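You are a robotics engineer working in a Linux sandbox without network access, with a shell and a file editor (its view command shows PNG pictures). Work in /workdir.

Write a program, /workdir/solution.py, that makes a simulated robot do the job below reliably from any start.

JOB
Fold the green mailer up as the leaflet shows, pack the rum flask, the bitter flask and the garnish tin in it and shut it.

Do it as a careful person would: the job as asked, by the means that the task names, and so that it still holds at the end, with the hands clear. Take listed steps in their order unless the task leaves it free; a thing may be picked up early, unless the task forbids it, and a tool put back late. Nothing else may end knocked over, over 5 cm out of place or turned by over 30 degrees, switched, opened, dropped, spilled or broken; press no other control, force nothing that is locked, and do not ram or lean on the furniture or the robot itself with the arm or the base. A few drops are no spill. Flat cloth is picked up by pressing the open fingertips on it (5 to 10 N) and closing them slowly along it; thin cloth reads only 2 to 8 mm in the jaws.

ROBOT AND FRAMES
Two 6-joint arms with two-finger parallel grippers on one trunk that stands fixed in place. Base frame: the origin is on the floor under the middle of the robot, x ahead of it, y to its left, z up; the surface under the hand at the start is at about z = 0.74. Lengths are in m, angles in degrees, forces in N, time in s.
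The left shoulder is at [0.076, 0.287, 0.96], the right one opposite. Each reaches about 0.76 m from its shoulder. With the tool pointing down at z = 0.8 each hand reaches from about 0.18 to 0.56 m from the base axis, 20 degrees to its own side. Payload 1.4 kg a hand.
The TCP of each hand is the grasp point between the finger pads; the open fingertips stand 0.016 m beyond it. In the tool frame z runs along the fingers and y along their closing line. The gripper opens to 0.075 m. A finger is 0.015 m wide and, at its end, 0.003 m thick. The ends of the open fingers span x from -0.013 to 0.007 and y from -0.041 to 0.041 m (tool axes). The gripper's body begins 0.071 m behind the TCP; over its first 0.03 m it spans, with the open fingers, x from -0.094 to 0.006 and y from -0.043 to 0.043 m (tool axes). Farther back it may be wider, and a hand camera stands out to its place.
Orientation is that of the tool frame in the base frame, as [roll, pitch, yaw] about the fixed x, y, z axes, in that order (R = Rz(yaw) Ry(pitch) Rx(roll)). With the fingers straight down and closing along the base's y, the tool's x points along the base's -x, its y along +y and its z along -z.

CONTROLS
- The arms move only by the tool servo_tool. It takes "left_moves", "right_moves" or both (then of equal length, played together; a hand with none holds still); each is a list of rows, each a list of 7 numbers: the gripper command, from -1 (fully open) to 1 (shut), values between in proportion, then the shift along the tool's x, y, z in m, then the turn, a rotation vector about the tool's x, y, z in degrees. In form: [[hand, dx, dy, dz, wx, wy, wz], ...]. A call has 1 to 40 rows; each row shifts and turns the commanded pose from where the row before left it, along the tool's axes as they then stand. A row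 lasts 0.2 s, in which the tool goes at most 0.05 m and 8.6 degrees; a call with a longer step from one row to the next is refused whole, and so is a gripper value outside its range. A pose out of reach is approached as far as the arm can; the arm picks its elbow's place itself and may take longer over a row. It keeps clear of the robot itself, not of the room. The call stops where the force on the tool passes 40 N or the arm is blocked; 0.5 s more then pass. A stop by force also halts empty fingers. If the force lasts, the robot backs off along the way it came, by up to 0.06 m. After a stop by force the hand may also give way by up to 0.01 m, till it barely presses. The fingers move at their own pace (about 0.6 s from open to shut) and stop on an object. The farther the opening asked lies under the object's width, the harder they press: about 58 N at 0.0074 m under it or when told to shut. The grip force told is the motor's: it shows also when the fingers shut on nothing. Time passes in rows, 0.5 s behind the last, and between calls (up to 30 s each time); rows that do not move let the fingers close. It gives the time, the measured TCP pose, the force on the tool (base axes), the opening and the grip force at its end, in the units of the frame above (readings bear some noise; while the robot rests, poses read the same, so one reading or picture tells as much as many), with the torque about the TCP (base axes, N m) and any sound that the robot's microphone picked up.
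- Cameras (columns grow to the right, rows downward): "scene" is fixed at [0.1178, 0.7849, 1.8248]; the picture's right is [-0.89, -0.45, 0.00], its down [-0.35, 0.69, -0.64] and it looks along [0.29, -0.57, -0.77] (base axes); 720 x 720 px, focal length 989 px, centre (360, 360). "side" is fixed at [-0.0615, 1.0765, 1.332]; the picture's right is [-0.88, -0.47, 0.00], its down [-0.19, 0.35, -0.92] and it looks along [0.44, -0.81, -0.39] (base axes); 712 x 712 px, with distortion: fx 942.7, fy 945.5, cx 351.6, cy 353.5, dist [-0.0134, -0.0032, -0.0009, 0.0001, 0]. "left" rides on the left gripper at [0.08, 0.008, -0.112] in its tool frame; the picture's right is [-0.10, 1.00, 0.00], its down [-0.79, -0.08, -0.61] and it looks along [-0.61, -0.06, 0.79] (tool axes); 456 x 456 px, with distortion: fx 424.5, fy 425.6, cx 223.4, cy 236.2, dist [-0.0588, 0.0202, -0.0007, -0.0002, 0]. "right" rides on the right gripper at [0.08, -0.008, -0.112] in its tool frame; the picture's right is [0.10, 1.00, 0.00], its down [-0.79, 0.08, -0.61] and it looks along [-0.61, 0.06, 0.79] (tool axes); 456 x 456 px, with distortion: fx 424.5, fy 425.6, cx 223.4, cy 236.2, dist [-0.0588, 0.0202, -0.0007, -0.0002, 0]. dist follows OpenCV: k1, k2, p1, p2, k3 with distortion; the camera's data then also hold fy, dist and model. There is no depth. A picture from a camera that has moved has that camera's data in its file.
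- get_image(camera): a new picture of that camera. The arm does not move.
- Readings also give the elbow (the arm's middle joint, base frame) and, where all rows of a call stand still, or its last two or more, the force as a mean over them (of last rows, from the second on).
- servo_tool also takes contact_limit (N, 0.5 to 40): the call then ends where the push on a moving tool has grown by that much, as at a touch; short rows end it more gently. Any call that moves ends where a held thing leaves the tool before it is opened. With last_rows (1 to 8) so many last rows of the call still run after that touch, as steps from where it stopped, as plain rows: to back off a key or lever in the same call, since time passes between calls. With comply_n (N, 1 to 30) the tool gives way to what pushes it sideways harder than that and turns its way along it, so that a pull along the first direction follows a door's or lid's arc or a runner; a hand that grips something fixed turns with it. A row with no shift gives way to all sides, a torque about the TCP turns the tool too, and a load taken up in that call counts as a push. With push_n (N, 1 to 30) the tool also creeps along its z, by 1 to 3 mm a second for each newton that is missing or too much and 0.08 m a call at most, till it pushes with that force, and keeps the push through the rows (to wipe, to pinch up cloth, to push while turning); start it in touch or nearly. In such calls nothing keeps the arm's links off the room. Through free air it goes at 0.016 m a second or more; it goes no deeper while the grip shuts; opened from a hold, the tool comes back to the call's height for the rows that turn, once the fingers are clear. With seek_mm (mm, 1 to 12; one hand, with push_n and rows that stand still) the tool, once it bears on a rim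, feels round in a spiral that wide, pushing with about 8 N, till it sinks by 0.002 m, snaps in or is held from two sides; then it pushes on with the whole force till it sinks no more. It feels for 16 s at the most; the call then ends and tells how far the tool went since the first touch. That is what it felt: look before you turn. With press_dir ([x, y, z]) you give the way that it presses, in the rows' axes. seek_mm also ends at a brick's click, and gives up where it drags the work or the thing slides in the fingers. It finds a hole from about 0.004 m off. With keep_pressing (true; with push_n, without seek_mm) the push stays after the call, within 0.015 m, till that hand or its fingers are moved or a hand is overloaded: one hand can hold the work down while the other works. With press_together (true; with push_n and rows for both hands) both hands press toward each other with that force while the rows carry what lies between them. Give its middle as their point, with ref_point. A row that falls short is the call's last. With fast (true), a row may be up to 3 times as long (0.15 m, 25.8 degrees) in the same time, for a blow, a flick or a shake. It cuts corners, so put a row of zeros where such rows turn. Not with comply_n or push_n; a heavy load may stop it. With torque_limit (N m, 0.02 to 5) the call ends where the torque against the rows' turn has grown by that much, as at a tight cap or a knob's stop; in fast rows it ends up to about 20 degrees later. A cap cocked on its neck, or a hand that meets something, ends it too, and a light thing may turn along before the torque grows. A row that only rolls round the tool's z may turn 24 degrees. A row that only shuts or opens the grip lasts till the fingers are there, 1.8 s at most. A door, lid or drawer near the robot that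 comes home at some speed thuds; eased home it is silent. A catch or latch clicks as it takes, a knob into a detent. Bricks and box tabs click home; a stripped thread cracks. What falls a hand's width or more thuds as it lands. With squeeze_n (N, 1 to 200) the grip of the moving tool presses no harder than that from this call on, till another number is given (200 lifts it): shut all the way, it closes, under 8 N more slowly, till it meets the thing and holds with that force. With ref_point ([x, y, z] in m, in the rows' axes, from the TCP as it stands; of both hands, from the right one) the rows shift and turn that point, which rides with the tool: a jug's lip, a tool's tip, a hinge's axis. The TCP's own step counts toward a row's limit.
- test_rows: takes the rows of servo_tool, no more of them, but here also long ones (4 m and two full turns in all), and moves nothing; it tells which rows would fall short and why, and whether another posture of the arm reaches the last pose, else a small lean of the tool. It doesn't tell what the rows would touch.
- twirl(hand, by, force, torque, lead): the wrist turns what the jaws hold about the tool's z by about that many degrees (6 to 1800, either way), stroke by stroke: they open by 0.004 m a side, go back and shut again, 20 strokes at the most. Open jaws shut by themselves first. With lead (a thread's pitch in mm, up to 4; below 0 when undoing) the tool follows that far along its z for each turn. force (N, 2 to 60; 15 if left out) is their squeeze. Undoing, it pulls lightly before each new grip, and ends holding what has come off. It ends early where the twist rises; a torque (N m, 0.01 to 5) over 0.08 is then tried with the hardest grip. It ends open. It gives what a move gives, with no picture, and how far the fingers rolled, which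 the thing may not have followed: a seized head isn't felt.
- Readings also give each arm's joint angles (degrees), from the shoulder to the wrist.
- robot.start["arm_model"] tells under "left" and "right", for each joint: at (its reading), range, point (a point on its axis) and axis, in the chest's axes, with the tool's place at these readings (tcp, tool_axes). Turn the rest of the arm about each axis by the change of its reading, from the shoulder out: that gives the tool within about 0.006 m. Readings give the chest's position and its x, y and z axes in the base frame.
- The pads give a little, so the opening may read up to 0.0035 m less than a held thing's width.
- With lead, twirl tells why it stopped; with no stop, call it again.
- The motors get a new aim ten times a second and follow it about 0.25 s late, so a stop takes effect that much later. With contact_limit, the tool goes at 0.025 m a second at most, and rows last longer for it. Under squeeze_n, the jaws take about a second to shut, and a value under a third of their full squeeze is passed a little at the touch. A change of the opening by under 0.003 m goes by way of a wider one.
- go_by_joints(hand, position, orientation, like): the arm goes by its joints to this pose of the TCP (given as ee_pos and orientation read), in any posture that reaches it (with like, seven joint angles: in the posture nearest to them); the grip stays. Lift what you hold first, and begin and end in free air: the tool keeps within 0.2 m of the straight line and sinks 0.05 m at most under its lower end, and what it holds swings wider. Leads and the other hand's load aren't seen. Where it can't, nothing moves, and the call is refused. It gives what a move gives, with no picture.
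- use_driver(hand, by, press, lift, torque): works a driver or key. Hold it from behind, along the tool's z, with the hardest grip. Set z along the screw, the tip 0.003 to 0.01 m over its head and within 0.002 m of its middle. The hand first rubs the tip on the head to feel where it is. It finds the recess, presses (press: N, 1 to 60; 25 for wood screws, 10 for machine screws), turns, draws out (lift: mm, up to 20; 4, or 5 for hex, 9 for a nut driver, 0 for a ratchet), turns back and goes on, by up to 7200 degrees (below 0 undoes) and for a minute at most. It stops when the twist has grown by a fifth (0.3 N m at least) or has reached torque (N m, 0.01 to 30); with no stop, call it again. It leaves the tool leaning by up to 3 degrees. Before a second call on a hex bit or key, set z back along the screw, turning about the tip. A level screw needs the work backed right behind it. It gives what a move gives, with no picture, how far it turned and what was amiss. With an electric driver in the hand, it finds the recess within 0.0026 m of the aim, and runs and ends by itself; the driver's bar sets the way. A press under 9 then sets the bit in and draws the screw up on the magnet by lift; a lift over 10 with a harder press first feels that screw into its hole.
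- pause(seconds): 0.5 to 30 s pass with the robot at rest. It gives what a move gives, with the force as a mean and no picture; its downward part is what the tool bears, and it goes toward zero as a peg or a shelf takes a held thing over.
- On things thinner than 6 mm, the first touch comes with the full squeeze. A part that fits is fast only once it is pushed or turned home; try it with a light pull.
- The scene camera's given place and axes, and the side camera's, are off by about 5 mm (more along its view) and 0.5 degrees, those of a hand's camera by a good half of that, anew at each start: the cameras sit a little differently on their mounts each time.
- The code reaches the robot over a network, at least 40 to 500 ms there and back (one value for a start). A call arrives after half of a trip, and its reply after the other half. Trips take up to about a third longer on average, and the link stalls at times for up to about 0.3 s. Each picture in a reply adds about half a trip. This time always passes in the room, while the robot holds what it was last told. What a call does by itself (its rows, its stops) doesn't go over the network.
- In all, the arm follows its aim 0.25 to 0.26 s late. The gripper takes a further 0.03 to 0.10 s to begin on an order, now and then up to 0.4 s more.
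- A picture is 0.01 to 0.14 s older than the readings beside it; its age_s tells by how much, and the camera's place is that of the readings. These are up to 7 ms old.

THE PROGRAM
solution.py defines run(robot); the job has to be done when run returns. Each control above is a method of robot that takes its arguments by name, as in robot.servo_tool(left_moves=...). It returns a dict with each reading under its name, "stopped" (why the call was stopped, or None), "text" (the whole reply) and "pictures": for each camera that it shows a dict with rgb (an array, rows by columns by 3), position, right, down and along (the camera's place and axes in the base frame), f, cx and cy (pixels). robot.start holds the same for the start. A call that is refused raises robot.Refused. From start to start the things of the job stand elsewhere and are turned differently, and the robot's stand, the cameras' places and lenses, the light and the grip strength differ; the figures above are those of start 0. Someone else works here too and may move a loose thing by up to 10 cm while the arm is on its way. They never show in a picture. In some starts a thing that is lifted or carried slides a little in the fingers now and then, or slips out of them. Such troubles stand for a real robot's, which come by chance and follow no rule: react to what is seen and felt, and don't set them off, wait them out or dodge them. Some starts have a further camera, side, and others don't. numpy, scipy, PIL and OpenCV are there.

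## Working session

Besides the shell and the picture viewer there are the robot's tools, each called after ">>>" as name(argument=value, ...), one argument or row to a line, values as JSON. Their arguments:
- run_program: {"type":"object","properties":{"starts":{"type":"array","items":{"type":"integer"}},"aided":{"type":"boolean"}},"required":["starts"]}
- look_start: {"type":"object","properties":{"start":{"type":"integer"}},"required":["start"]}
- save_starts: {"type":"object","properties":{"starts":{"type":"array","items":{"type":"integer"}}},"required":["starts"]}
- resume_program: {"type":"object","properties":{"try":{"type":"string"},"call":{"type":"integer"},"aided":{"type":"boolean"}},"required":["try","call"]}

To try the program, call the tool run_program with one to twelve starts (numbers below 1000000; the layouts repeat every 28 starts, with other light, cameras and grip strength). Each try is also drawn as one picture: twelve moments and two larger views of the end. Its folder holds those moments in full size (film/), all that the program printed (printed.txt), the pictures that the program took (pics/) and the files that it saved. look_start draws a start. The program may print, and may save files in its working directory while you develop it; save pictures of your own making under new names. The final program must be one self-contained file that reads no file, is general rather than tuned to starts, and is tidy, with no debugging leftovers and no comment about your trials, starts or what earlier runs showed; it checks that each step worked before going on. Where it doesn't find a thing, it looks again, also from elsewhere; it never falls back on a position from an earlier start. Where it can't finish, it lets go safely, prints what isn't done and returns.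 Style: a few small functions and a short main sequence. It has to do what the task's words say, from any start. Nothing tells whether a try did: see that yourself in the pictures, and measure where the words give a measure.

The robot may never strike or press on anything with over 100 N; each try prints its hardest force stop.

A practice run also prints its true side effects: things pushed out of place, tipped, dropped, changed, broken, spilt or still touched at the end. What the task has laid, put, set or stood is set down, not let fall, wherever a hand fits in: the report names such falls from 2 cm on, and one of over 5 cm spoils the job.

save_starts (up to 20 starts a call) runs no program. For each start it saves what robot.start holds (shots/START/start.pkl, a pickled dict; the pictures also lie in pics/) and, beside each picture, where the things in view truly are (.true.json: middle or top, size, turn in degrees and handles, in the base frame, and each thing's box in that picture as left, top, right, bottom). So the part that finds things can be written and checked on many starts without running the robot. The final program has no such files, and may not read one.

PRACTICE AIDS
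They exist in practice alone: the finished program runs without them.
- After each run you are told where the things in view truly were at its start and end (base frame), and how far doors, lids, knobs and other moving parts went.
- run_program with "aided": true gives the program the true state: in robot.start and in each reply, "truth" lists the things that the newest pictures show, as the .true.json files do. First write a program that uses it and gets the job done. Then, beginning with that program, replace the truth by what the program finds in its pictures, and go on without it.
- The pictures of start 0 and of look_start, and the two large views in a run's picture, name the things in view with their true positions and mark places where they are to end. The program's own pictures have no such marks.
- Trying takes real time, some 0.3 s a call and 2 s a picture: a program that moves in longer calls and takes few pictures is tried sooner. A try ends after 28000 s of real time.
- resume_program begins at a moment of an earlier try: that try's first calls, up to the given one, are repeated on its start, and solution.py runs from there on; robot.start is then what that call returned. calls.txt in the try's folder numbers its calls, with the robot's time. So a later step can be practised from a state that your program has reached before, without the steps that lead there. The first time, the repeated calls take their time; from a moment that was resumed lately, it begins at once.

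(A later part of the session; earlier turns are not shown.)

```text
truly, at the end (base frame, m): green mailer middle [0.407, 0.209, 0.742], turned -89.0 degrees; rum flask middle [0.523, -0.368, 0.76], turned 149.0 degrees; green mailer inside top [0.411, 0.209, 0.743], turned -89.0 degrees; bitter flask middle [0.444, -0.321, 0.76], turned 145.0 degrees; garnish tin middle [0.365, -0.274, 0.759], turned 152.0 degrees; goods board middle [0.444, -0.321, 0.745], turned 59.0 degrees; green mailer left front ear middle [0.329, 0.327, 0.765], turned to 1.0 degrees (shut 90.0, open 0.0); green mailer right inner wall middle [0.411, 0.01, 0.742], turned to 0.2 degrees (shut 90.0, open 0.0); green mailer left inner wall middle [0.403, 0.408, 0.742], turned to -0.0 degrees (shut 90.0, open 0.0); green mailer left wall top middle [0.404, 0.374, 0.742], turned to 1.1 degrees (shut 90.0, open 0.0); green mailer right wall top middle [0.41, 0.044, 0.742], turned to 0.3 degrees (shut 90.0, open 0.0); green mailer right front ear middle [0.333, 0.087, 0.764], turned to 0.0 degrees (shut 90.0, open 0.0); green mailer left outer wall middle [0.404, 0.339, 0.741], turned to -0.0 degrees (shut 90.0, open 0.0); green mailer right outer wall middle [0.409, 0.079, 0.742], turned to 0.0 degrees (shut 90.0, open 0.0); green mailer front wall middle [0.33, 0.207, 0.765], turned to 49.4 degrees (shut 90.0, open 0.0); green mailer right back ear middle [0.485, 0.09, 0.765], turned to -1.5 degrees (shut 90.0, open 0.0)
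truly, parts that move: green mailer right front ear turns from 90 (shut) to 0 (open) degrees: -0 at the start, -0 to 0.1 on the way, 0 at the end; green mailer front wall turns from 90 (shut) to 0 (open) degrees: 0 at the start, 0 to 88.5 on the way, 49.4 at the end; green mailer right outer wall turns from 90 (shut) to 0 (open) degrees: -0 at the start, -1.5 to 0.5 on the way, 0 at the end; green mailer right wall top turns from 90 (shut) to 0 (open) degrees: 0 at the start, -0.1 to 0.3 on the way, 0.3 at the end; green mailer right inner wall turns from 90 (shut) to 0 (open) degrees: 0 at the start, 0 to 0.3 on the way, 0.2 at the end; green mailer right back ear turns from 90 (shut) to 0 (open) degrees: 0 at the start, -5 to 0.5 on the way, -1.5 at the end; green mailer back wall turns from 90 (shut) to 0 (open) degrees: -0 at the start, -0 to 131.1 on the way, 52.3 at the end; green mailer left front ear turns from 90 (shut) to 0 (open) degrees: -0 at the start, -0 to 4.6 on the way, 1 at the end
TROUBLE 5 could not stand the back wall up

start 6: the program ran to its end; ended at 1076 s after 534 calls; force stops 1, the hardest at 40 N; side effects: none; picture: runs/067_start6/film.png
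truly, at the start (base frame, m): green mailer middle [0.396, -0.02, 0.741], turned -69.0 degrees; rum flask middle [0.341, -0.348, 0.76], turned -26.0 degrees; green mailer inside top [0.399, -0.019, 0.743], turned -69.0 degrees; bitter flask middle [0.424, -0.388, 0.76], turned -30.0 degrees; garnish tin middle [0.506, -0.429, 0.759], turned -23.0 degrees; green mailer front wall middle [0.313, -0.051, 0.741], turned to 0.0 degrees (shut 90.0, open 0.0); green mailer left front ear middle [0.272, 0.062, 0.741], turned to -0.0 degrees (shut 90.0, open 0.0); goods board middle [0.424, -0.388, 0.745], turned -116.0 degrees; green mailer left outer wall middle [0.35, 0.101, 0.741], turned to -0.0 degrees (shut 90.0, open 0.0); green mailer right front ear middle [0.357, -0.163, 0.741], turned to -0.0 degrees (shut 90.0, open 0.0); green mailer left wall top middle [0.338, 0.134, 0.741], turned to 0.0 degrees (shut 90.0, open 0.0); green mailer left inner wall middle [0.326, 0.166, 0.741], turned to 0.0 degrees (shut 90.0, open 0.0); green mailer right outer wall middle [0.441, -0.142, 0.741], turned to -0.0 degrees (shut 90.0, open 0.0); green mailer back wall middle [0.478, 0.01, 0.741], turned to -0.0 degrees (shut 90.0, open 0.0); green mailer left back ear middle [0.435, 0.122, 0.741], turned to 0.0 degrees (shut 90.0, open 0.0); green mailer right inner wall middle [0.465, -0.207, 0.741], turned to 0.0 degrees (shut 90.0, open 0.0)
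truly, at the end (base frame, m): green mailer middle [0.411, 0.209, 0.742], turned -88.0 degrees; rum flask middle [0.341, -0.348, 0.76], turned -26.0 degrees; green mailer inside top [0.415, 0.209, 0.743], turned -88.0 degrees; bitter flask middle [0.424, -0.388, 0.76], turned -30.0 degrees; garnish tin middle [0.506, -0.429, 0.759], turned -23.0 degrees; green mailer left front ear middle [0.331, 0.326, 0.765], turned to 0.9 degrees (shut 90.0, open 0.0); green mailer left inner wall middle [0.404, 0.408, 0.743], turned to 0.3 degrees (shut 90.0, open 0.0); goods board middle [0.424, -0.388, 0.745], turned -116.0 degrees; green mailer left wall top middle [0.405, 0.373, 0.742], turned to 1.3 degrees (shut 90.0, open 0.0); green mailer left outer wall middle [0.406, 0.339, 0.742], turned to -0.0 degrees (shut 90.0, open 0.0); green mailer left back ear middle [0.481, 0.331, 0.766], turned to -6.0 degrees (shut 90.0, open 0.0); green mailer front wall middle [0.334, 0.206, 0.765], turned to 49.6 degrees (shut 90.0, open 0.0); green mailer left lid wing middle [0.548, 0.323, 0.816], turned to 0.1 degrees (shut 90.0, open 0.0); green mailer right inner wall middle [0.417, 0.01, 0.742], turned to -0.0 degrees (shut 90.0, open 0.0); green mailer right wall top middle [0.416, 0.044, 0.742], turned to -0.2 degrees (shut 90.0, open 0.0); green mailer back wall middle [0.484, 0.211, 0.768], turned to 58.5 degrees (shut 90.0, open 0.0)
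truly, parts that move: green mailer front wall turns from 90 (shut) to 0 (open) degrees: 0 at the start, 0 to 89 on the way, 49.6 at the end; green mailer left front ear turns from 90 (shut) to 0 (open) degrees: -0 at the start, -0 to 1.4 on the way, 0.9 at the end; green mailer left outer wall turns from 90 (shut) to 0 (open) degrees: -0 at the start, -2.4 to 3.3 on the way, -0 at the end; green mailer right front ear turns from 90 (shut) to 0 (open) degrees: -0 at the start, -0 to -0 on the way, -0 at the end; green mailer left wall top turns from 90 (shut) to 0 (open) degrees: 0 at the start, -0.1 to 2.4 on the way, 1.3 at the end; green mailer left inner wall turns from 90 (shut) to 0 (open) degrees: 0 at the start, 0 to 0.6 on the way, 0.3 at the end; green mailer right outer wall turns from 90 (shut) to 0 (open) degrees: -0 at the start, -3.9 to 0.5 on the way, 0.4 at the end; green mailer back wall turns from 90 (shut) to 0 (open) degrees: -0 at the start, -0 to 133.8 on the way, 58.5 at the end
While trying to stand the back wall up: stopped in row 14 (right hand): the force on the tool passed its limit at 40 N (the readings are from after the stop); the commanded pose is now the measured one.
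TROUBLE 6 could not fold the right back ear in

start 8: the program ran to its end; ended at 1219 s after 578 calls; force stops 0; side effects: none; picture: runs/067_start8/film.png
truly, at the start (base frame, m): green mailer middle [0.469, 0.047, 0.741], turned 117.0 degrees; rum flask middle [0.662, -0.298, 0.76], turned 165.0 degrees; green mailer inside top [0.466, 0.046, 0.743], turned 117.0 degrees; bitter flask middle [0.573, -0.274, 0.76], turned 161.0 degrees; garnish tin middle [0.484, -0.25, 0.759], turned 168.0 degrees; green mailer right lid wing middle [0.264, 0.067, 0.741], turned to 0.0 degrees (shut 90.0, open 0.0); green mailer lid middle [0.314, -0.031, 0.741], turned to -0.0 degrees (shut 90.0, open 0.0); green mailer right back ear middle [0.338, 0.115, 0.741], turned to 0.0 degrees (shut 90.0, open 0.0); green mailer tuck flap middle [0.24, -0.068, 0.741], turned to -0.0 degrees (shut 90.0, open 0.0); green mailer back wall middle [0.391, 0.008, 0.741], turned to -0.0 degrees (shut 90.0, open 0.0); green mailer left lid wing middle [0.363, -0.13, 0.741], turned to 0.0 degrees (shut 90.0, open 0.0); green mailer right outer wall middle [0.411, 0.163, 0.741], turned to -0.0 degrees (shut 90.0, open 0.0); green mailer right wall top middle [0.395, 0.195, 0.741], turned to 0.0 degrees (shut 90.0, open 0.0); green mailer right inner wall middle [0.38, 0.225, 0.741], turned to 0.0 degrees (shut 90.0, open 0.0); green mailer left back ear middle [0.446, -0.099, 0.741], turned to 0.0 degrees (shut 90.0, open 0.0); green mailer right front ear middle [0.493, 0.193, 0.741], turned to -0.0 degrees (shut 90.0, open 0.0)
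truly, at the end (base frame, m): green mailer middle [0.394, 0.167, 0.741], turned -56.0 degrees; rum flask middle [0.433, 0.121, 0.753], turned 125.0 degrees; green mailer inside top [0.397, 0.169, 0.743], turned -56.0 degrees; bitter flask middle [0.369, 0.219, 0.753], turned 124.0 degrees; garnish tin middle [0.401, 0.172, 0.752], turned 125.0 degrees; goods board middle [0.573, -0.274, 0.745], turned 75.0 degrees; green mailer right front ear middle [0.418, 0.068, 0.774], turned to 89.5 degrees (shut 90.0, open 0.0); green mailer right wall top middle [0.447, 0.088, 0.804], turned to 91.0 degrees (shut 90.0, open 0.0); green mailer right outer wall middle [0.449, 0.085, 0.773], turned to 89.6 degrees (shut 90.0, open 0.0); green mailer right inner wall middle [0.445, 0.091, 0.773], turned to 88.3 degrees (shut 90.0, open 0.0); green mailer right lid wing middle [0.443, 0.095, 0.78], turned to 89.0 degrees (shut 90.0, open 0.0); green mailer front wall middle [0.344, 0.134, 0.773], turned to 84.2 degrees (shut 90.0, open 0.0); green mailer tuck flap middle [0.349, 0.137, 0.773], turned to 88.8 degrees (shut 90.0, open 0.0); green mailer right back ear middle [0.472, 0.105, 0.771], turned to 89.5 degrees (shut 90.0, open 0.0); green mailer left wall top middle [0.341, 0.246, 0.805], turned to 88.5 degrees (shut 90.0, open 0.0)
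truly, parts that move: green mailer right lid wing turns from 90 (shut) to 0 (open) degrees: 0 at the start, -1.2 to 161.9 on the way, 89 at the end; green mailer lid turns from 90 (shut) to 0 (open) degrees: -0 at the start, -1.3 to 90.5 on the way, 90.5 at the end; green mailer right back ear turns from 90 (shut) to 0 (open) degrees: 0 at the start, -55.5 to 163.4 on the way, 89.5 at the end; green mailer tuck flap turns from 90 (shut) to 0 (open) degrees: -0 at the start, -16.4 to 120.1 on the way, 88.8 at the end; green mailer back wall turns from 90 (shut) to 0 (open) degrees: -0 at the start, -0.1 to 156.1 on the way, 90.9 at the end; green mailer left lid wing turns from 90 (shut) to 0 (open) degrees: 0 at the start, 0 to 172 on the way, 91 at the end; green mailer right outer wall turns from 90 (shut) to 0 (open) degrees: -0 at the start, -0 to 90.4 on the way, 89.6 at the end; green mailer right wall top turns from 90 (shut) to 0 (open) degrees: 0 at the start, -0.1 to 98.2 on the way, 91 at the end

start 18: the program ran to its end; ended at 1180 s after 588 calls; force stops 0; side effects: none; picture: runs/067_start18/film.png
truly, at the start (base frame, m): green mailer middle [0.511, 0.282, 0.741], turned 147.0 degrees; rum flask middle [0.484, -0.063, 0.76], turned -79.0 degrees; green mailer inside top [0.509, 0.278, 0.743], turned 147.0 degrees; bitter flask middle [0.501, -0.154, 0.76], turned -83.0 degrees; garnish tin middle [0.518, -0.244, 0.759], turned -76.0 degrees; green mailer right lid wing middle [0.324, 0.194, 0.741], turned to 0.0 degrees (shut 90.0, open 0.0); green mailer right back ear middle [0.364, 0.274, 0.741], turned to 0.0 degrees (shut 90.0, open 0.0); green mailer lid middle [0.417, 0.135, 0.741], turned to -0.0 degrees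 (shut 90.0, open 0.0); green mailer back wall middle [0.464, 0.208, 0.741], turned to -0.0 degrees (shut 90.0, open 0.0); goods board middle [0.501, -0.154, 0.745], turned -169.0 degrees; green mailer tuck flap middle [0.373, 0.065, 0.741], turned to -0.0 degrees (shut 90.0, open 0.0); green mailer right outer wall middle [0.402, 0.352, 0.741], turned to -0.0 degrees (shut 90.0, open 0.0); green mailer right wall top middle [0.373, 0.371, 0.741], turned to 0.0 degrees (shut 90.0, open 0.0); green mailer right inner wall middle [0.344, 0.389, 0.741], turned to 0.0 degrees (shut 90.0, open 0.0); green mailer left lid wing middle [0.51, 0.075, 0.741], turned to 0.0 degrees (shut 90.0, open 0.0); green mailer right front ear middle [0.457, 0.42, 0.741], turned to -0.0 degrees (shut 90.0, open 0.0)
truly, at the end (base frame, m): green mailer middle [0.373, 0.156, 0.741], turned -62.0 degrees; rum flask middle [0.345, 0.205, 0.753], turned -64.0 degrees; green mailer inside top [0.377, 0.158, 0.743], turned -62.0 degrees; bitter flask middle [0.402, 0.099, 0.753], turned -64.0 degrees; garnish tin middle [0.379, 0.155, 0.752], turned -64.0 degrees; green mailer left wall top middle [0.329, 0.24, 0.805], turned to 87.8 degrees (shut 90.0, open 0.0); goods board middle [0.501, -0.154, 0.745], turned -169.0 degrees; green mailer left outer wall middle [0.327, 0.243, 0.773], turned to 89.6 degrees (shut 90.0, open 0.0); green mailer left back ear middle [0.356, 0.254, 0.771], turned to 89.5 degrees (shut 90.0, open 0.0); green mailer left inner wall middle [0.331, 0.237, 0.774], turned to 91.6 degrees (shut 90.0, open 0.0); green mailer left lid wing middle [0.333, 0.232, 0.781], turned to 91.7 degrees (shut 90.0, open 0.0); green mailer left front ear middle [0.298, 0.224, 0.774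], turned to 89.5 degrees (shut 90.0, open 0.0); green mailer right front ear middle [0.386, 0.055, 0.774], turned to 89.5 degrees (shut 90.0, open 0.0); green mailer lid middle [0.373, 0.156, 0.804], turned to 89.2 degrees (shut 90.0, open 0.0); green mailer right wall top middle [0.417, 0.071, 0.805], turned to 83.3 degrees (shut 90.0, open 0.0); green mailer back wall middle [0.422, 0.182, 0.773], turned to 91.2 degrees (shut 90.0, open 0.0)
truly, parts that move: green mailer right lid wing turns from 90 (shut) to 0 (open) degrees: 0 at the start, 0 to 172 on the way, 90 at the end; green mailer right back ear turns from 90 (shut) to 0 (open) degrees: 0 at the start, -55.6 to 163.7 on the way, 89.5 at the end; green mailer lid turns from 90 (shut) to 0 (open) degrees: -0 at the start, -6.1 to 89.2 on the way, 89.2 at the end; green mailer back wall turns from 90 (shut) to 0 (open) degrees: -0 at the start, -0.1 to 156.1 on the way, 91.2 at the end; green mailer tuck flap turns from 90 (shut) to 0 (open) degrees: -0 at the start, -17.2 to 125.2 on the way, 90 at the end; green mailer right outer wall turns from 90 (shut) to 0 (open) degrees: -0 at the start, -0 to 90.4 on the way, 89.6 at the end; green mailer right wall top turns from 90 (shut) to 0 (open) degrees: 0 at the start, -0.1 to 98.5 on the way, 83.3 at the end; green mailer right inner wall turns from 90 (shut) to 0 (open) degrees: 0 at the start, -0.1 to 106.9 on the way, 96 at the end

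start 2: the program ran to its end; ended at 1333 s after 635 calls; force stops 0; side effects: none; picture: runs/067_start2/film.png
truly, at the start (base frame, m): green mailer middle [0.461, -0.016, 0.741], turned -11.0 degrees; rum flask middle [0.384, -0.218, 0.76], turned -26.0 degrees; green mailer inside top [0.461, -0.012, 0.743], turned -11.0 degrees; bitter flask middle [0.467, -0.258, 0.76], turned -30.0 degrees; garnish tin middle [0.55, -0.298, 0.759], turned -23.0 degrees; green mailer left inner wall middle [0.265, 0.021, 0.741], turned to 0.0 degrees (shut 90.0, open 0.0); green mailer left wall top middle [0.299, 0.015, 0.741], turned to 0.0 degrees (shut 90.0, open 0.0); green mailer left outer wall middle [0.333, 0.008, 0.741], turned to -0.0 degrees (shut 90.0, open 0.0); green mailer left back ear middle [0.359, 0.091, 0.741], turned to 0.0 degrees (shut 90.0, open 0.0); green mailer left front ear middle [0.327, -0.079, 0.741], turned to -0.0 degrees (shut 90.0, open 0.0); goods board middle [0.467, -0.258, 0.745], turned -116.0 degrees; green mailer left lid wing middle [0.384, 0.176, 0.741], turned to 0.0 degrees (shut 90.0, open 0.0); green mailer back wall middle [0.477, 0.071, 0.741], turned to -0.0 degrees (shut 90.0, open 0.0); green mailer front wall middle [0.445, -0.102, 0.741], turned to 0.0 degrees (shut 90.0, open 0.0); green mailer lid middle [0.493, 0.156, 0.741], turned to -0.0 degrees (shut 90.0, open 0.0); green mailer right front ear middle [0.563, -0.123, 0.741], turned to -0.0 degrees (shut 90.0, open 0.0)
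truly, at the end (base frame, m): green mailer middle [0.386, 0.156, 0.741], turned -59.0 degrees; rum flask middle [0.357, 0.205, 0.753], turned -57.0 degrees; green mailer inside top [0.39, 0.158, 0.743], turned -59.0 degrees; bitter flask middle [0.421, 0.104, 0.753], turned -58.0 degrees; garnish tin middle [0.392, 0.157, 0.752], turned -58.0 degrees; goods board middle [0.467, -0.258, 0.745], turned -116.0 degrees; green mailer right front ear middle [0.406, 0.056, 0.774], turned to 89.5 degrees (shut 90.0, open 0.0); green mailer right wall top middle [0.436, 0.074, 0.805], turned to 88.0 degrees (shut 90.0, open 0.0); green mailer right outer wall middle [0.438, 0.072, 0.773], turned to 89.6 degrees (shut 90.0, open 0.0); green mailer right inner wall middle [0.434, 0.078, 0.774], turned to 91.3 degrees (shut 90.0, open 0.0); green mailer right lid wing middle [0.432, 0.082, 0.779], turned to 91.1 degrees (shut 90.0, open 0.0); green mailer right back ear middle [0.462, 0.091, 0.771], turned to 89.5 degrees (shut 90.0, open 0.0); green mailer front wall middle [0.335, 0.125, 0.773], turned to 83.8 degrees (shut 90.0, open 0.0); green mailer tuck flap middle [0.34, 0.128, 0.773], turned to 88.7 degrees (shut 90.0, open 0.0); green mailer left wall top middle [0.337, 0.237, 0.805], turned to 86.8 degrees (shut 90.0, open 0.0)
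truly, parts that move: green mailer left inner wall turns from 90 (shut) to 0 (open) degrees: 0 at the start, -0.1 to 110.5 on the way, 92.5 at the end; green mailer left wall top turns from 90 (shut) to 0 (open) degrees: 0 at the start, -0.1 to 97.9 on the way, 86.8 at the end; green mailer left outer wall turns from 90 (shut) to 0 (open) degrees: -0 at the start, -0.1 to 90.4 on the way, 89.5 at the end; green mailer left back ear turns from 90 (shut) to 0 (open) degrees: 0 at the start, -59.5 to 163.2 on the way, 89.5 at the end; green mailer left front ear turns from 90 (shut) to 0 (open) degrees: -0 at the start, -0 to 167.1 on the way, 89.5 at the end; green mailer left lid wing turns from 90 (shut) to 0 (open) degrees: 0 at the start, -0.7 to 172 on the way, 91.9 at the end; green mailer back wall turns from 90 (shut) to 0 (open) degrees: -0 at the start, -0.2 to 156.4 on the way, 91.2 at the end; green mailer front wall turns from 90 (shut) to 0 (open) degrees: 0 at the start, 0 to 89.2 on the way, 83.8 at the end
```

```bash
cd /workdir; sed -n '/== stage 5/,$p' runs/067_start5/log.txt | grep -E "overbend|==" | head -22 | cut -c1-230; echo; sed -n '/== stage 5/,$p' runs/067_start6/log.txt | grep -E "overbend_back:10[0-9]|==|look over" | head -32 | cut -c1-200; echo;  for s in 2 8 1; do sed -n '/== stage 5/,/== stage 6/p' runs/067_start$s/log.txt | grep -E "overbend_back:10[0-6]" | cut -c1-200; done
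```

```text
== stage 5 stand the back wall up call 205 t 399
#230 overbend_back:96 l[-347 -277 184]e[0 0 0]F[0 0 -1]w75.0 
  look overbend_back:97 v3 n836 sh0.90 err[0.5 1.8 0.0] fr:50>50(1)/50 bk:51>50(1)/? lid:-2>0(2)/? flap:-1>-7(4)/?
#234 overbend_back:98 l[-170 10 61]e[0 0 1]F[2 -3 1]w0.0 
#235 pin:195<overbend_back:99 l[-156 10 15]e[-1 0 1]F[0 1 1]w0.0 
#236 pin:196<overbend_back:99 l[-156 11 4]e[-1 1 4]F[0 -2 5]w0.0 
#237 pin:197<overbend_back:99 l[-158 10 1]e[-3 0 -2]F[-4 4 20]w0.0 
#238 reach_behind_lid:86<overbend_back:100 r[203 150 98]e[0 0 1]F[1 -7 2]w0.1 
#239 reach_behind_lid:87<overbend_back:100 r[100 154 85]e[0 0 2]F[-1 1 -2]w0.1 
#240 overbend_back:101 r[100 94 122]e[0 0 0]F[4 -9 1]w0.1 bk=76 rwing=2 
#241 overbend_back:102 r[78 4 54]e[6 -5 2]F[3 4 2]w0.1 bk=131 ltop=2 box[-7 -11 0|-2 0 -2] 
#242 overbend_back:103 r[91 12 1]e[19 17 -33]F[-1 6 10]w0.1 bk=93 box[-6 -33 0|-1 0 -10] 
#244 overbend_back:106 r[72 85 66]e[0 0 1]F[-1 1 1]w0.1 bk=66 lid=-15 box[-6 -40 0|0 0 -12] 
#245 overbend_back:107 r[182 90 75]e[0 -1 -1]F[-2 8 -3]w0.1 fr=46 box[-6 -40 0|0 0 -12] 
#246 unpin:201<overbend_back:108 l[-155 7 5]e[0 -3 2]F[-1 0 0]w0.0 box[-5 -39 0|0 0 -12] 
#247 unpin:202<overbend_back:108 l[-155 10 46]e[0 0 -1]F[1 -2 -1]w0.0 box[-6 -39 0|0 0 -12] 
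#248 overbend_back:109 l[-348 -277 184]e[-1 1 0]F[-3 1 1]w74.6 box[-6 -39 0|0 0 -12] 
#249 overbend_back:109 r[475 -109 185]e[-1 -1 0]F[-1 -2 0]w74.7 box[-5 -40 0|1 0 -12] 
  look overbend_back:110 v3 n785 sh0.95 err[-0.3 2.1 -0.1] fr:50>42(3)/46 bk:86>65(1)/? lid:0>-15(1)/? flap:-7>-2(2)/? lbkE:-30>-0(1)/? rbkE:-30>-2(1)/-1
#274 overbend_back:96 l[-349 -275 186]e[0 0 1]F[1 1 0]w74.5 
  look overbend_back:97 v3 n903 sh0.88 err[-0.3 1.5 0.0] fr:51>51(1)/50 bk:58>58(1)/? lid:-15>-15(1)/? flap:-2>-5(3)/?
#278 overbend_back:98 l[-171 9 62]e[-1 -1 2]F[2 -4 1]w0.0 

== stage 5 stand the back wall up call 287 t 482
  look overbend_back:97 v3 n872 sh0.96 err[0.3 1.6 0.0] fr:51>50(0)/50 bk:49>49(1)/? lid:-0>-1(1)/? flap:-2>-1(2)/?
#324 reach_behind_lid:86<overbend_back:100 r[203 152 95]e[1 1 0]F[2 -5 1]w0.1 
#325 reach_behind_lid:87<overbend_back:100 r[100 155 81]e[0 0 1]F[5 -7 1]w0.1 
#326 overbend_back:101 r[100 94 122]e[0 1 0]F[3 -10 2]w0.1 bk=75 rwing=2 
#327 overbend_back:102 r[86 8 61]e[14 -1 9]F[19 9 11]w0.1 lbkE=-5 louter=3 ltop=2 rbkE=-2 rwing=8 router=-2 box[-4 -3 0|0 0 0] 
#328 overbend_back:103 r[95 -15 44]e[23 -10 10]F[2 -3 6]w0.1 louter=-0 rbkE=-0 rwing=2 router=0 box[-11 -11 0|0 0 -2] stopped in row 14 (right hand): the force on the tool passed its limit at 40 N (th
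  look overbend_back:97 v3 n922 sh0.91 err[-0.2 1.9 -0.2] fr:51>50(0)/50 bk:62>62(1)/? lid:-30>-30(1)/? flap:-3>-4(2)/? !lbkE:0>-1(1)/-6
#371 reach_behind_lid:86<overbend_back:100 r[202 132 118]e[0 0 1]F[1 -9 2]w0.0 
#372 reach_behind_lid:87<overbend_back:100 r[102 133 103]e[2 1 1]F[4 -7 1]w0.0 rwing=35 
#373 overbend_back:101 r[100 94 122]e[0 1 0]F[-4 8 -2]w0.0 bk=83 lid=-25 
#374 overbend_back:102 r[71 15 51]e[-1 6 -1]F[-4 6 -1]w0.0 bk=134 lid=-30 rwing=33 
#375 overbend_back:103 r[89 17 1]e[17 22 -33]F[1 7 10]w0.0 bk=88 rbkE=2 box[0 -29 0|-1 0 -8] 
#377 overbend_back:106 r[72 86 68]e[0 0 2]F[0 0 1]w0.0 bk=73 box[-1 -40 0|0 0 -12] 
#378 overbend_back:107 r[182 91 74]e[0 1 -2]F[-1 5 -1]w0.0 box[-1 -39 0|0 0 -12] 
#379 unpin:201<overbend_back:108 l[-152 5 6]e[3 -5 4]F[-2 0 0]w0.2 box[-1 -39 0|0 0 -12] 
#380 unpin:202<overbend_back:108 l[-154 10 47]e[1 0 -1]F[-2 4 -2]w0.2 box[-1 -39 0|0 0 -12] 
#381 overbend_back:109 l[-320 -210 185]e[1 -1 0]F[-2 1 1]w74.5 box[-1 -40 1|0 0 -12] 
#382 overbend_back:109 r[473 -103 186]e[-1 0 1]F[0 2 -1]w74.8 box[0 -39 0|0 0 -12] 
  look overbend_back:110 v3 n872 sh0.68 err[-0.7 2.7 -0.5] fr:50>47(1)/50 bk:86>76(1)/? lid:-30>-32(1)/? flap:-4>-5(2)/? lbkE:-30>-6(1)/-6 rbkE:-30>-2(1)/2 !rwing:0>2(1)/33
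== stage 6 fold the right back ear in call 386 t 699
  look overbend_back:97 v3 n917 sh0.92 err[-0.3 1.9 -0.2] fr:51>51(0)/51 bk:62>62(1)/? lid:-32>-32(1)/? flap:-5>-4(2)/?
#452 reach_behind_lid:86<overbend_back:100 r[203 132 117]e[0 0 0]F[1 -8 1]w0.1 
#453 reach_behind_lid:87<overbend_back:100 r[100 133 102]e[0 0 0]F[4 -10 2]w0.1 bk=64 rwing=35 
#454 overbend_back:101 r[99 93 122]e[-1 0 0]F[-4 9 -1]w0.1 bk=67 rwing=30 
#455 overbend_back:102 r[71 27 56]e[-1 18 4]F[2 1 3]w0.1 bk=65 rwing=33 
#456 overbend_back:103 r[72 -5 32]e[0 0 -2]F[4 -5 27]w0.1 bk=78 rbkE=93 
#458 overbend_back:106 r[72 85 66]e[0 0 0]F[4 -8 3]w0.1 bk=58 lid=-37 rbkE=90 rwing=-4 
#459 overbend_back:107 r[182 91 74]e[0 0 -1]F[-2 8 -4]w0.1 
#460 unpin:201<overbend_back:108 l[-154 9 6]e[1 -1 3]F[-2 -1 3]w0.3 
#461 unpin:202<overbend_back:108 l[-154 10 48]e[1 0 0]F[-1 2 -2]w0.3 
#462 overbend_back:109 l[-321 -203 184]e[1 1 0]F[1 -2 -1]w74.6 

#279 reach_behind_lid:86<overbend_back:100 r[203 151 96]e[1 0 1]F[2 -8 2]w0.0 
#280 reach_behind_lid:87<overbend_back:100 r[100 154 81]e[0 -1 1]F[5 -9 2]w0.0 
#281 overbend_back:101 r[100 93 123]e[0 0 1]F[4 -10 1]w0.0 bk=76 rwing=2 
#282 overbend_back:102 r[70 15 54]e[-2 6 1]F[-6 12 -2]w0.0 bk=134 
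#283 overbend_back:103 r[70 1 30]e[-2 6 -4]F[-1 3 21]w0.0 bk=149 lbkE=-27 rbkE=-27 
#285 overbend_back:106 r[72 84 67]e[0 -1 1]F[3 -8 2]w0.0 bk=95 lbkE=-33 rbkE=-31 
#213 reach_behind_lid:86<overbend_back:100 r[204 149 99]e[1 0 1]F[2 -6 2]w0.0 box[-1 -3 0|0 0 0] 
#214 reach_behind_lid:87<overbend_back:100 r[100 153 85]e[0 0 2]F[5 -9 2]w0.0 box[-1 -3 0|0 0 0] 
#215 overbend_back:101 r[101 95 124]e[1 2 2]F[0 0 0]w0.0 bk=75 rwing=2 box[-1 -3 0|0 0 0] 
#216 overbend_back:102 r[70 16 55]e[-2 7 3]F[-3 6 1]w0.0 bk=130 ltop=2 rwing=-1 box[-1 -3 0|0 0 0] 
#217 overbend_back:103 r[70 -1 32]e[-2 4 -2]F[1 -1 21]w0.0 bk=148 lbkE=-26 rbkE=-26 box[-1 -3 0|0 0 0] 
#219 overbend_back:106 r[73 85 67]e[1 0 2]F[4 -8 3]w0.0 bk=94 lbkE=-32 rbkE=-30 box[-1 -3 0|0 0 0] 
#251 reach_behind_lid:86<overbend_back:100 r[202 147 98]e[0 -3 0]F[3 -11 1]w0.0 box[1 -3 0|0 0 0] 
#252 reach_behind_lid:87<overbend_back:100 r[101 154 82]e[1 1 -1]F[-2 5 -1]w0.0 bk=54 rwing=2 
#253 overbend_back:101 r[101 95 122]e[1 1 0]F[0 -1 2]w0.0 bk=76 box[1 -3 0|0 0 0] 
#254 overbend_back:102 r[69 16 54]e[-3 7 2]F[5 -4 1]w0.0 bk=130 box[0 -3 0|0 0 0] 
#255 overbend_back:103 r[68 2 29]e[-4 7 -5]F[-1 -1 20]w0.0 bk=148 lbkE=-25 rbkE=-25 box[0 -4 0|-1 0 0] 
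#257 overbend_back:106 r[72 85 66]e[0 0 0]F[0 -1 2]w0.0 bk=95 lbkE=-34 rbkE=-32 box[1 -4 0|0 0 0] 
```

```bash
cd /workdir; wc -l dev/*.py; cat dev/fold.py
```

```text
   113 dev/aid.py
    54 dev/arm0.py
    36 dev/arm1.py
    15 dev/build.py
    26 dev/cal0.py
    33 dev/cal1.py
    26 dev/cal10.py
    19 dev/cal2.py
    40 dev/cal3.py
    29 dev/cal4.py
    24 dev/cal5.py
    18 dev/cal6.py
    17 dev/cal7.py
    21 dev/cal8.py
    42 dev/cal9.py
    45 dev/chk.py
    20 dev/col.py
   166 dev/core.py
    41 dev/des.py
    11 dev/des2.py
    17 dev/des3.py
    79 dev/dry.py
    37 dev/exp.py
   172 dev/eyes.py
    20 dev/far.py
    52 dev/fit0.py
   285 dev/fold.py
    57 dev/goods.py
   202 dev/hold.py
   114 dev/kin.py
    10 dev/lay.py
    18 dev/lay2.py
    21 dev/lk.py
    48 dev/main.py
    39 dev/model.py
   115 dev/pack.py
    18 dev/places.py
    15 dev/probe.py
    17 dev/rp.py
    25 dev/shape.py
    56 dev/srch.py
   386 dev/steps_aided.py
   130 dev/steps_old.py
    18 dev/t.py
     9 dev/t2.py
    18 dev/t3.py
   147 dev/vision.py
    24 dev/vt.py
  2945 total
from hold import *

CREASES = {"front": (frame((0, -0.0565, 0)), 62.9, 23), "flap": (frame((0, 0.2292, 0), rot(Z, 180)), 56.6, 19)}
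SWEEP = {0: (-35, 50, 180), 30: (-30, 45, 180), 45: (-30, 45, 180), 75: (-15, 28, 180), 100: (-10, 25, 180)}
LID = {50: (68, -15, -90, 16), 70: (68, 10, -65, 12), 90: (60, 15, -60, 9), 110: (45, 15, -60, 5), 160: (45, 15, -60, 2)}
EARS = {"back": {0: (50, 5, -83), 30: (50, 3, -95), 60: (50, -22, -116), 70: (50, -38, -124), 90: (36, -54, -124),
                 120: (33, -54, -122), 150: (12, -55, -113), 165: (10, -59, -125)},
        "front": {0: (22, -30, -135), 60: (22, -38, -135), 90: (40, -33, -128), 120: (50, -32, -125), 150: (52, -15, -98),
                  165: (46, -5, -95)}}
ROLL = ((118, 44, 30, 0), (125, 44, 30, 62), (150, 46, 30, 66), (178, 52, 30, 70), (200, 58, 24, 69), (225, 62, 16, 55),
        (240, 61, 10, 42), (250, 60, 5, 30))
WINGS = {1: {30: (55, -20, -30), 60: (55, -50, -60), 145: (55, -50, -60), 170: (55, -65, -60)},
         -1: {0: (-55, 10, -195), 30: (-70, -5, -165), 60: (-70, -20, -150), 120: (-70, -20, -150), 145: (-55, -35, -150),
              170: (-40, -50, -150)}}
GIVE = {-10: (87, 0), 0: (88, 0), 15: (92, 6), 45: (92, 6), 90: (90, 0), 120: (85, -3), 170: (83, -10)}


def ratchet(A, name):
    """Creases a flat panel: one finger pins beside its crease while the other levers its edge up."""
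    crease, length, enough = CREASES[name]
    if name == "flap":
        bring(A, BACK_PLACE)

    def astride(hold, z, lean, width=75, push=0):
        return hand_at(A.B @ crease, (hold.x, 6.5, z), (hold.side, lean, hold.camera), width, Y, (0, push / 5, -push))
    hold = max(HOLDS, key=lambda hold: comfort(hold, astride(hold, 0, -3), astride(hold, 0, 38, 60), astride(hold, 60, 0)))
    hand, tight = hold.hand, length - 18
    park(A, OTHER[hand])
    A.travel(hand, astride(hold, 60, 0))
    confirm(A, name)
    for lean in (-5, -3) * 4:
        if A.folds[name] > enough:
            break
        A.go(hand, astride(hold, 10, -2))
        A.go(hand, astride(hold, 0, -2), step=5, settle=1)
        A.go(hand, astride(hold, CARD, lean, 75, 14), step=8, settle=1)
        A.go(hand, *[closed(astride(hold, CARD, lean, length + 7, 14), w) for w in np.linspace(72, length - 5, 6)], settle=2, squeeze_n=10)
        width = A.width(hand)
        A.go(hand, *[closed(astride(hold, CARD, a, width, 18), tight) for a in (12, 25, 38)], settle=2)
        A.go(hand, closed(astride(hold, CARD, 35, width, 10), 75), settle=2)
        A.go(hand, astride(hold, 15, 10), astride(hold, 30, 0), settle=1)
        A.folds[name] += 7
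        A.look(name)
    A.go(hand, astride(hold, 90, 0))
    return A.folds[name] > enough - 3


def raise_back(A):
    """The right hand pins the base while the left one, hooked under the flap, folds the back wall over."""
    def base(z, push):
        return hand_at(A.B, (0, 0, z), (-20, -40, 185), push=-Z * push)

    def behind(a, y=None, under=-4):
        y = y or np.interp(a, (0, 8), (294.5 - 0.95 * np.clip(A.folds["flap"], 16, 24), 272))
        return hand_at(A.B, on_panel("lid", {"back": a}, -30, y, under), between(SWEEP, a))
    bring(A, BACK_PLACE)
    A.travel("left", shifted(behind(0), A.B, (0, 35, 60)))
    A.travel("right", base(70, 0))
    confirm(A, "flap")
    pin(A, "right", base)
    A.go("left", shifted(behind(0), A.B, (0, 35, 0)))
    A.go("left", behind(0), step=10, settle=1)
    A.go("left", *[behind(a) for a in (8, 16, 24, 32, 40, 50, 60, 70, 80, 90, 103)], step=20, settle=2)
    A.folds.update(back=41)  #D
    A.go("left", *[behind(a) for a in (85, 70, 55, 40)], behind(40, 218, 6))
    A.go("left", *[behind(a, 228 - a / 4, 3) for a in (55, 70, 85, 100, 112, 122)], step=20, settle=5)
    A.go("left", *[behind(a, 222, 3) for a in (100, 85, 70, 55)], behind(50, 250, 3), settle=1)
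    A.folds.update(back=58, flap=5)
    unpin(A, "right")
    A.look("flap")
    top = on_panel("flap", A.folds, -30, 286)
    A.go("left", hand_at(A.B, top + (0, 35, -20), (-25, 15, 180)), hand_at(A.B, top + (0, 20, 25), (-30, 0, 180)))
    park(A, "right")
    A.go("left", hand_at(A.B, top + (0, -120, 25), (-30, 0, 180), 75))
    A.look("flap", "front")
    return A.folds["back"] > 48


def behind_lid(A, s, a, x=100, y=182, push=0):
    *angles, under = between(LID, a) if s > 0 else (18, 5, -180, 7)
    return at(A.B, s, on_panel("lid", {"back": a}, x, y, under), angles, push=push)


def reach_behind_lid(A, s, a):
    outside = shifted(behind_lid(A, s, a), A.B, (65 * s, 0, 0))
    A.travel(HAND[s], backed(outside, 40))
    A.go(HAND[s], outside, behind_lid(A, s, a), step=20)


def overbend_back(A):
    """Presses the back wall far forward for a while, so that it stays upright by itself."""
    def outer_wall(z, push):
        return at(A.B, -1, (155, 10, z), (33, -5, -90), push=push)
    release(A)
    bring(A, side_place(A, 1))
    park(A, *SIDE)
    confirm(A, "flap", "front")
    A.travel("left", shifted(outer_wall(60, 0), A.B, (-15, 0, 0)))
    pin(A, "left", outer_wall)
    reach_behind_lid(A, 1, min(A.folds["back"], 75) - 3)
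    A.go("right", *[behind_lid(A, 1, a) for a in (70, 85, 100, 115, 126, 134, 115, 95, 78)], step=15)
    A.go("right", *[behind_lid(A, 1, a, 72, 126) for a in (75, 90, 105, 120, 136)], step=12)
    A.go("right", *[behind_lid(A, 1, a, 72, 126, push) for a, push in ((143, 6), (150, 13), (154, 22))], step=6, settle=5)
    A.robot.pause(seconds=12)
    A.folds.update({"back": 86, "left back ear": -30, "right back ear": -30})
    A.go("right", *[behind_lid(A, 1, a, 72, 126) for a in (150, 140, 125, 110, 95, 80, 75)], step=15)
    A.go("right", shifted(A.spot["right"], A.B, (110, 5, 10)))
    unpin(A, "left")
    park(A, *SIDE)
    A.look("flap", "front", "left back ear", "right back ear")
    return A.folds["back"] > 75


def fold_ear(A, s, wall):
    """Sweeps an ear inward and well past square, so that it springs back to about a right angle."""
    hand, ear, outward = HAND[s], NAME[s] + wall + " ear", 1 if wall == "back" else -1

    def behind(a, off=0):
        tip = on_panel(ear, {wall: A.folds[wall], ear: a}, s * np.interp(a, (40, 90), (131, 137)), outward * 83, 4 + off)
        return hand_at(A.B, tip, mirrored(s, between(EARS[wall], a)))
    if A.folds["back"] < 68 and not overbend_back(A):
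        return False
    steady(A, side_place(A, s), -s, 10)
    first = min(A.folds[ear], 0) - 4
    outside = shifted(behind(first, 10), A.B, (20 * s, 5 + 5 * outward, 0))
    A.travel(hand, raised(outside, 60))
    A.go(hand, outside, behind(first, 10), step=20)
    A.go(hand, *[behind(a) for a in (first / 2, 0, 20, 40, 60, 70, 80, 90, 105, 120, 135, 150, 166)], step=10, settle=8)
    A.folds[ear] = 90
    A.go(hand, *[behind(a) for a in (150, 135, 120, 100, 90, 80, 70)], behind(68, 4), step=15)
    A.go(hand, shifted(A.spot[hand], A.B, (25 * s, 0, 60)))
    park(A, hand)
    A.look(ear)
    return A.folds[ear] > 60 and A.folds["back"] > 68


def stand_back(A, s):
    """Nudges the back wall upright again, which draws its ear down to the base."""
    hand = HAND[s]
    steady(A, side_place(A, s), -s, 10)
    reach_behind_lid(A, s, min(A.folds["back"], 84) - 6)
    A.go(hand, behind_lid(A, s, 89), step=6, settle=2)
    A.folds["back"] = 87
    A.go(hand, behind_lid(A, s, 78), step=10)
    A.go(hand, shifted(A.spot[hand], A.B, (85 * s, 0, 0)))
    park(A, hand)
    A.look()
    return A.folds["back"] > 82


def under_wall(A, s, a):
    """The fingertips under the end of the outer wall of side s, as it stands at that angle."""
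    return at(A.B, s, on_panel("right outer", {"right outer": a}, 206, min(a / 3 - 20, -10)), (55 - a / 4, -15 - a * 0.15, -90))


def lift_side(A, s):
    """Tips the mailer to get a finger under an outer wall, farther off the goods if need be, and creases that wall."""
    hand, holder, outer = HAND[s], HAND[-s], NAME[s] + "outer"
    beside = lambda x, z, lean=55: at(A.B, s, (x, -20, z), (lean, -15, -90))
    steady(A, side_place(A, s), -s, 10)
    aside = 1000 * max(0, min(goods_edge(A, A.B[0, 3] + 0.08) + 0.355, 0.335) - A.B[1, 3]) * (s > 0)
    slide(A, -aside)
    held, (edge, deg) = A.spot[holder], (230, 6) if s > 0 else (100, 7)
    A.travel(hand, beside(250, 70, 50))
    A.go(hand, beside(243, 12))
    A.go(holder, Spot(held.pose, 0), Spot(A.B @ about((-s * edge, 0, 0), Y, -s * deg) @ inv(A.B) @ held.pose, 0), step=8, settle=1)
    A.go(hand, beside(208, 10), step=15)
    A.go(holder, Spot(held.pose, 0), held, step=8, settle=1)
    A.folds.update({outer: 48, NAME[s] + "top": 5, NAME[s] + "inner": 4})
    A.go(hand, *[under_wall(A, s, a) for a in (12, 20, 30, 45, 60, 75, 90, 100, 80, 60, 45, 30)], step=15)
    A.go(hand, shifted(under_wall(A, s, 28), A.B, X * s * (45 + aside)))
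    slide(A, aside)
    A.look(outer, NAME[s] + "top")
    return A.folds[outer] > 32


def roll_side(A, s):
    """Stands an outer wall up, rolls its top and inner wall over the ears and latches them."""
    hand, walls = HAND[s], [NAME[s] + part for part in ("outer", "top", "inner")]

    def finger(a, r, lean, width):
        return at(A.B, s, (95 + r * np.cos(np.radians(a)), -8, 66 + r * np.sin(np.radians(a))), (lean, -30, -90), width, -X)
    if not lift_side(A, s):
        return False
    A.folds.update(dict.fromkeys(walls, 90))
    A.go(hand, *[under_wall(A, s, a) for a in (28, 45, 60, 75, 90, 100)], step=15)
    for pair in zip(ROLL[::2], ROLL[1::2]):
        A.go(hand, *[finger(*key) for key in pair], step=8, settle=2)
    clicked = latch(A, s)
    park(A, hand)
    A.look(*walls)
    return clicked and A.folds[walls[0]] > 75


def latch(A, s):
    """Squeezes the double wall, drags it down and presses on its top; tells whether its tabs clicked."""
    hand, clicks = HAND[s], A.clicks
    astride = lambda z: at(A.B, s, (95, -7, z), (0, -30, -90))
    for _ in range(2):
        A.go(hand, astride(17), step=4, settle=4, squeeze_n=200)
        A.jaws(hand, 0, squeeze_n=7)
        A.go(hand, astride(8), step=2, settle=2)
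        ridge = s * A.tip(hand, A.B)[0] - 2
        A.jaws(hand, 30)
    on_top = lambda z, push=0: at(A.B, s, (ridge, -6, z), (0, -33, -135), push=push)
    A.go(hand, backed(A.spot[hand], 85), squeeze_n=200)
    A.go(hand, on_top(85), settle=2)
    A.go(hand, on_top(69), step=5, settle=1)
    A.go(hand, on_top(66, 12), step=8, settle=2)
    A.go(hand, on_top(90))
    A.go(hand, shifted(A.spot[hand], A.B, (70 * s, -10, 10)))
    return A.clicks > clicks


def fold_wing(A, s):
    """Sweeps a wing of the lid inward and well past square."""
    hand, wing = HAND[s], NAME[s] + "wing"

    def behind(a, off=0, pressing=True):
        back, lid = between(GIVE, a if pressing else -10) + (0, A.folds["lid"])
        return hand_at(A.B, on_panel(wing, {"back": back, "lid": lid, wing: a}, s * 130, 178, 4 + off), between(WINGS[s], a))
    steady(A, LAST_PLACE, -s, 6)
    outside = shifted(behind(-10, 8), A.B, (45 * s, 0, 0))
    A.travel(hand, shifted(outside, A.B, (20 * s, -40, 20)))
    A.go(hand, outside, behind(-10, 8), step=20)
    A.go(hand, *[behind(a) for a in (*range(0, 151, 15), 160, 168)], step=10, settle=2)
    A.folds[wing] = 92
    A.go(hand, *[behind(a, 0, False) for a in (150, 130, 110, 90, 75)], step=15)
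    A.go(hand, shifted(A.spot[hand], A.B, (50 * s, -10, 10)))
    park(A, hand)
    A.look(wing, "flap")
    return A.folds[wing] > 78


def crease_flap(A):
    """Pinches the tuck flap at the top of the open lid and holds it folded forward for a while."""
    def pinching(a, width=0):
        folds = {**A.folds, "flap": a}
        return hand_at(A.B, on_panel("flap", folds, 0, 251), (-15, 90 - folds["back"] - folds["lid"] - a, 180), width)
    release(A)
    bring(A, LAST_PLACE)
    park(A, *SIDE)
    confirm(A, "flap")
    start = pinching(A.folds["flap"], 50)
    A.travel("left", shifted(backed(start, 50), A.B, (-90, -40, 0)))
    A.go("left", backed(start, 50), start, step=15, settle=1)
    A.jaws("left", 0, squeeze_n=200)
    A.go("left", *[pinching(a) for a in np.linspace(A.folds["flap"], 95, 9)], turn=5, settle=1)
    A.robot.pause(seconds=6)
    A.folds["flap"] = 52
    A.go("left", *[pinching(a) for a in (80, 65, 52)])
    A.jaws("left", 35)
    A.go("left", backed(A.spot["left"], 55))
    park(A, "left")
    A.look("flap")
    return A.folds["flap"] > 38


def shut(A):
    """Leads the lid down by its flap, steers the flap in behind the front wall and presses the lid home."""
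    def on_flap(ajar, flap, push=0, y=37, most=20, off=0):
        lean = min(ajar - np.degrees(np.arcsin(y * np.sin(np.radians(flap)) / 56)), most)
        tip = on_panel("flap", {"back": 90, "lid": 90 - ajar, "flap": flap}, 0, 229.2 + y, 1.5 + off)
        return hand_at(A.B, tip, (0, lean, 180), 58, -Y, (0, 0.4 * push, -push))

    def on_lid(ajar, y, off=0, push=0):
        return hand_at(A.B, on_panel("lid", {"back": 90, "lid": 90 - ajar}, 0, 119.5 + y, 2 + off), (0, 0, 180), 72, Y, -Z * push)
    park(A, "right")
    confirm(A, "flap")
    first = lambda off: on_flap(180 - A.folds["back"] - A.folds["lid"], A.folds["flap"], 0, 44, -15, off)
    A.travel("left", shifted(first(35), A.B, (-90, -20, 0)))
    A.go("left", first(30), first(3), step=15)
    A.folds.update(back=90, lid=90, flap=90)
    A.go("left", on_flap(75, 64, 2, 43, -5), on_flap(65, 76, 3, 40, 8), step=8)
    for way in (((56, 90, 4), (53, 105, 6), (50, 120, 8)), ((42, 122, 8), (34, 122, 8)), ((27, 120, 7), (22, 117, 6), (18, 114, 6))):
        A.go("left", *[on_flap(*key) for key in way], step=6, turn=4, settle=1)
    A.go("left", on_lid(17, 45, 0, 8), step=4, turn=4, settle=1)
    A.go("left", on_lid(8, 47, 0, 12), step=4, settle=2)
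    A.go("left", on_lid(8, 47, 10), on_lid(8, 88, 14), step=12, settle=1)
    A.go("left", *[on_lid(ajar, 88, 0, 4) for ajar in (8, 4, 0)], on_lid(0, 88, 0, 6), step=6, settle=2)
    A.robot.pause(seconds=8)
    A.go("left", on_lid(0, 88, 25), on_lid(0, 88, 60), step=12)
    park(A, "left")
    A.look("front")
    return A.folds["lid"] > 80
```

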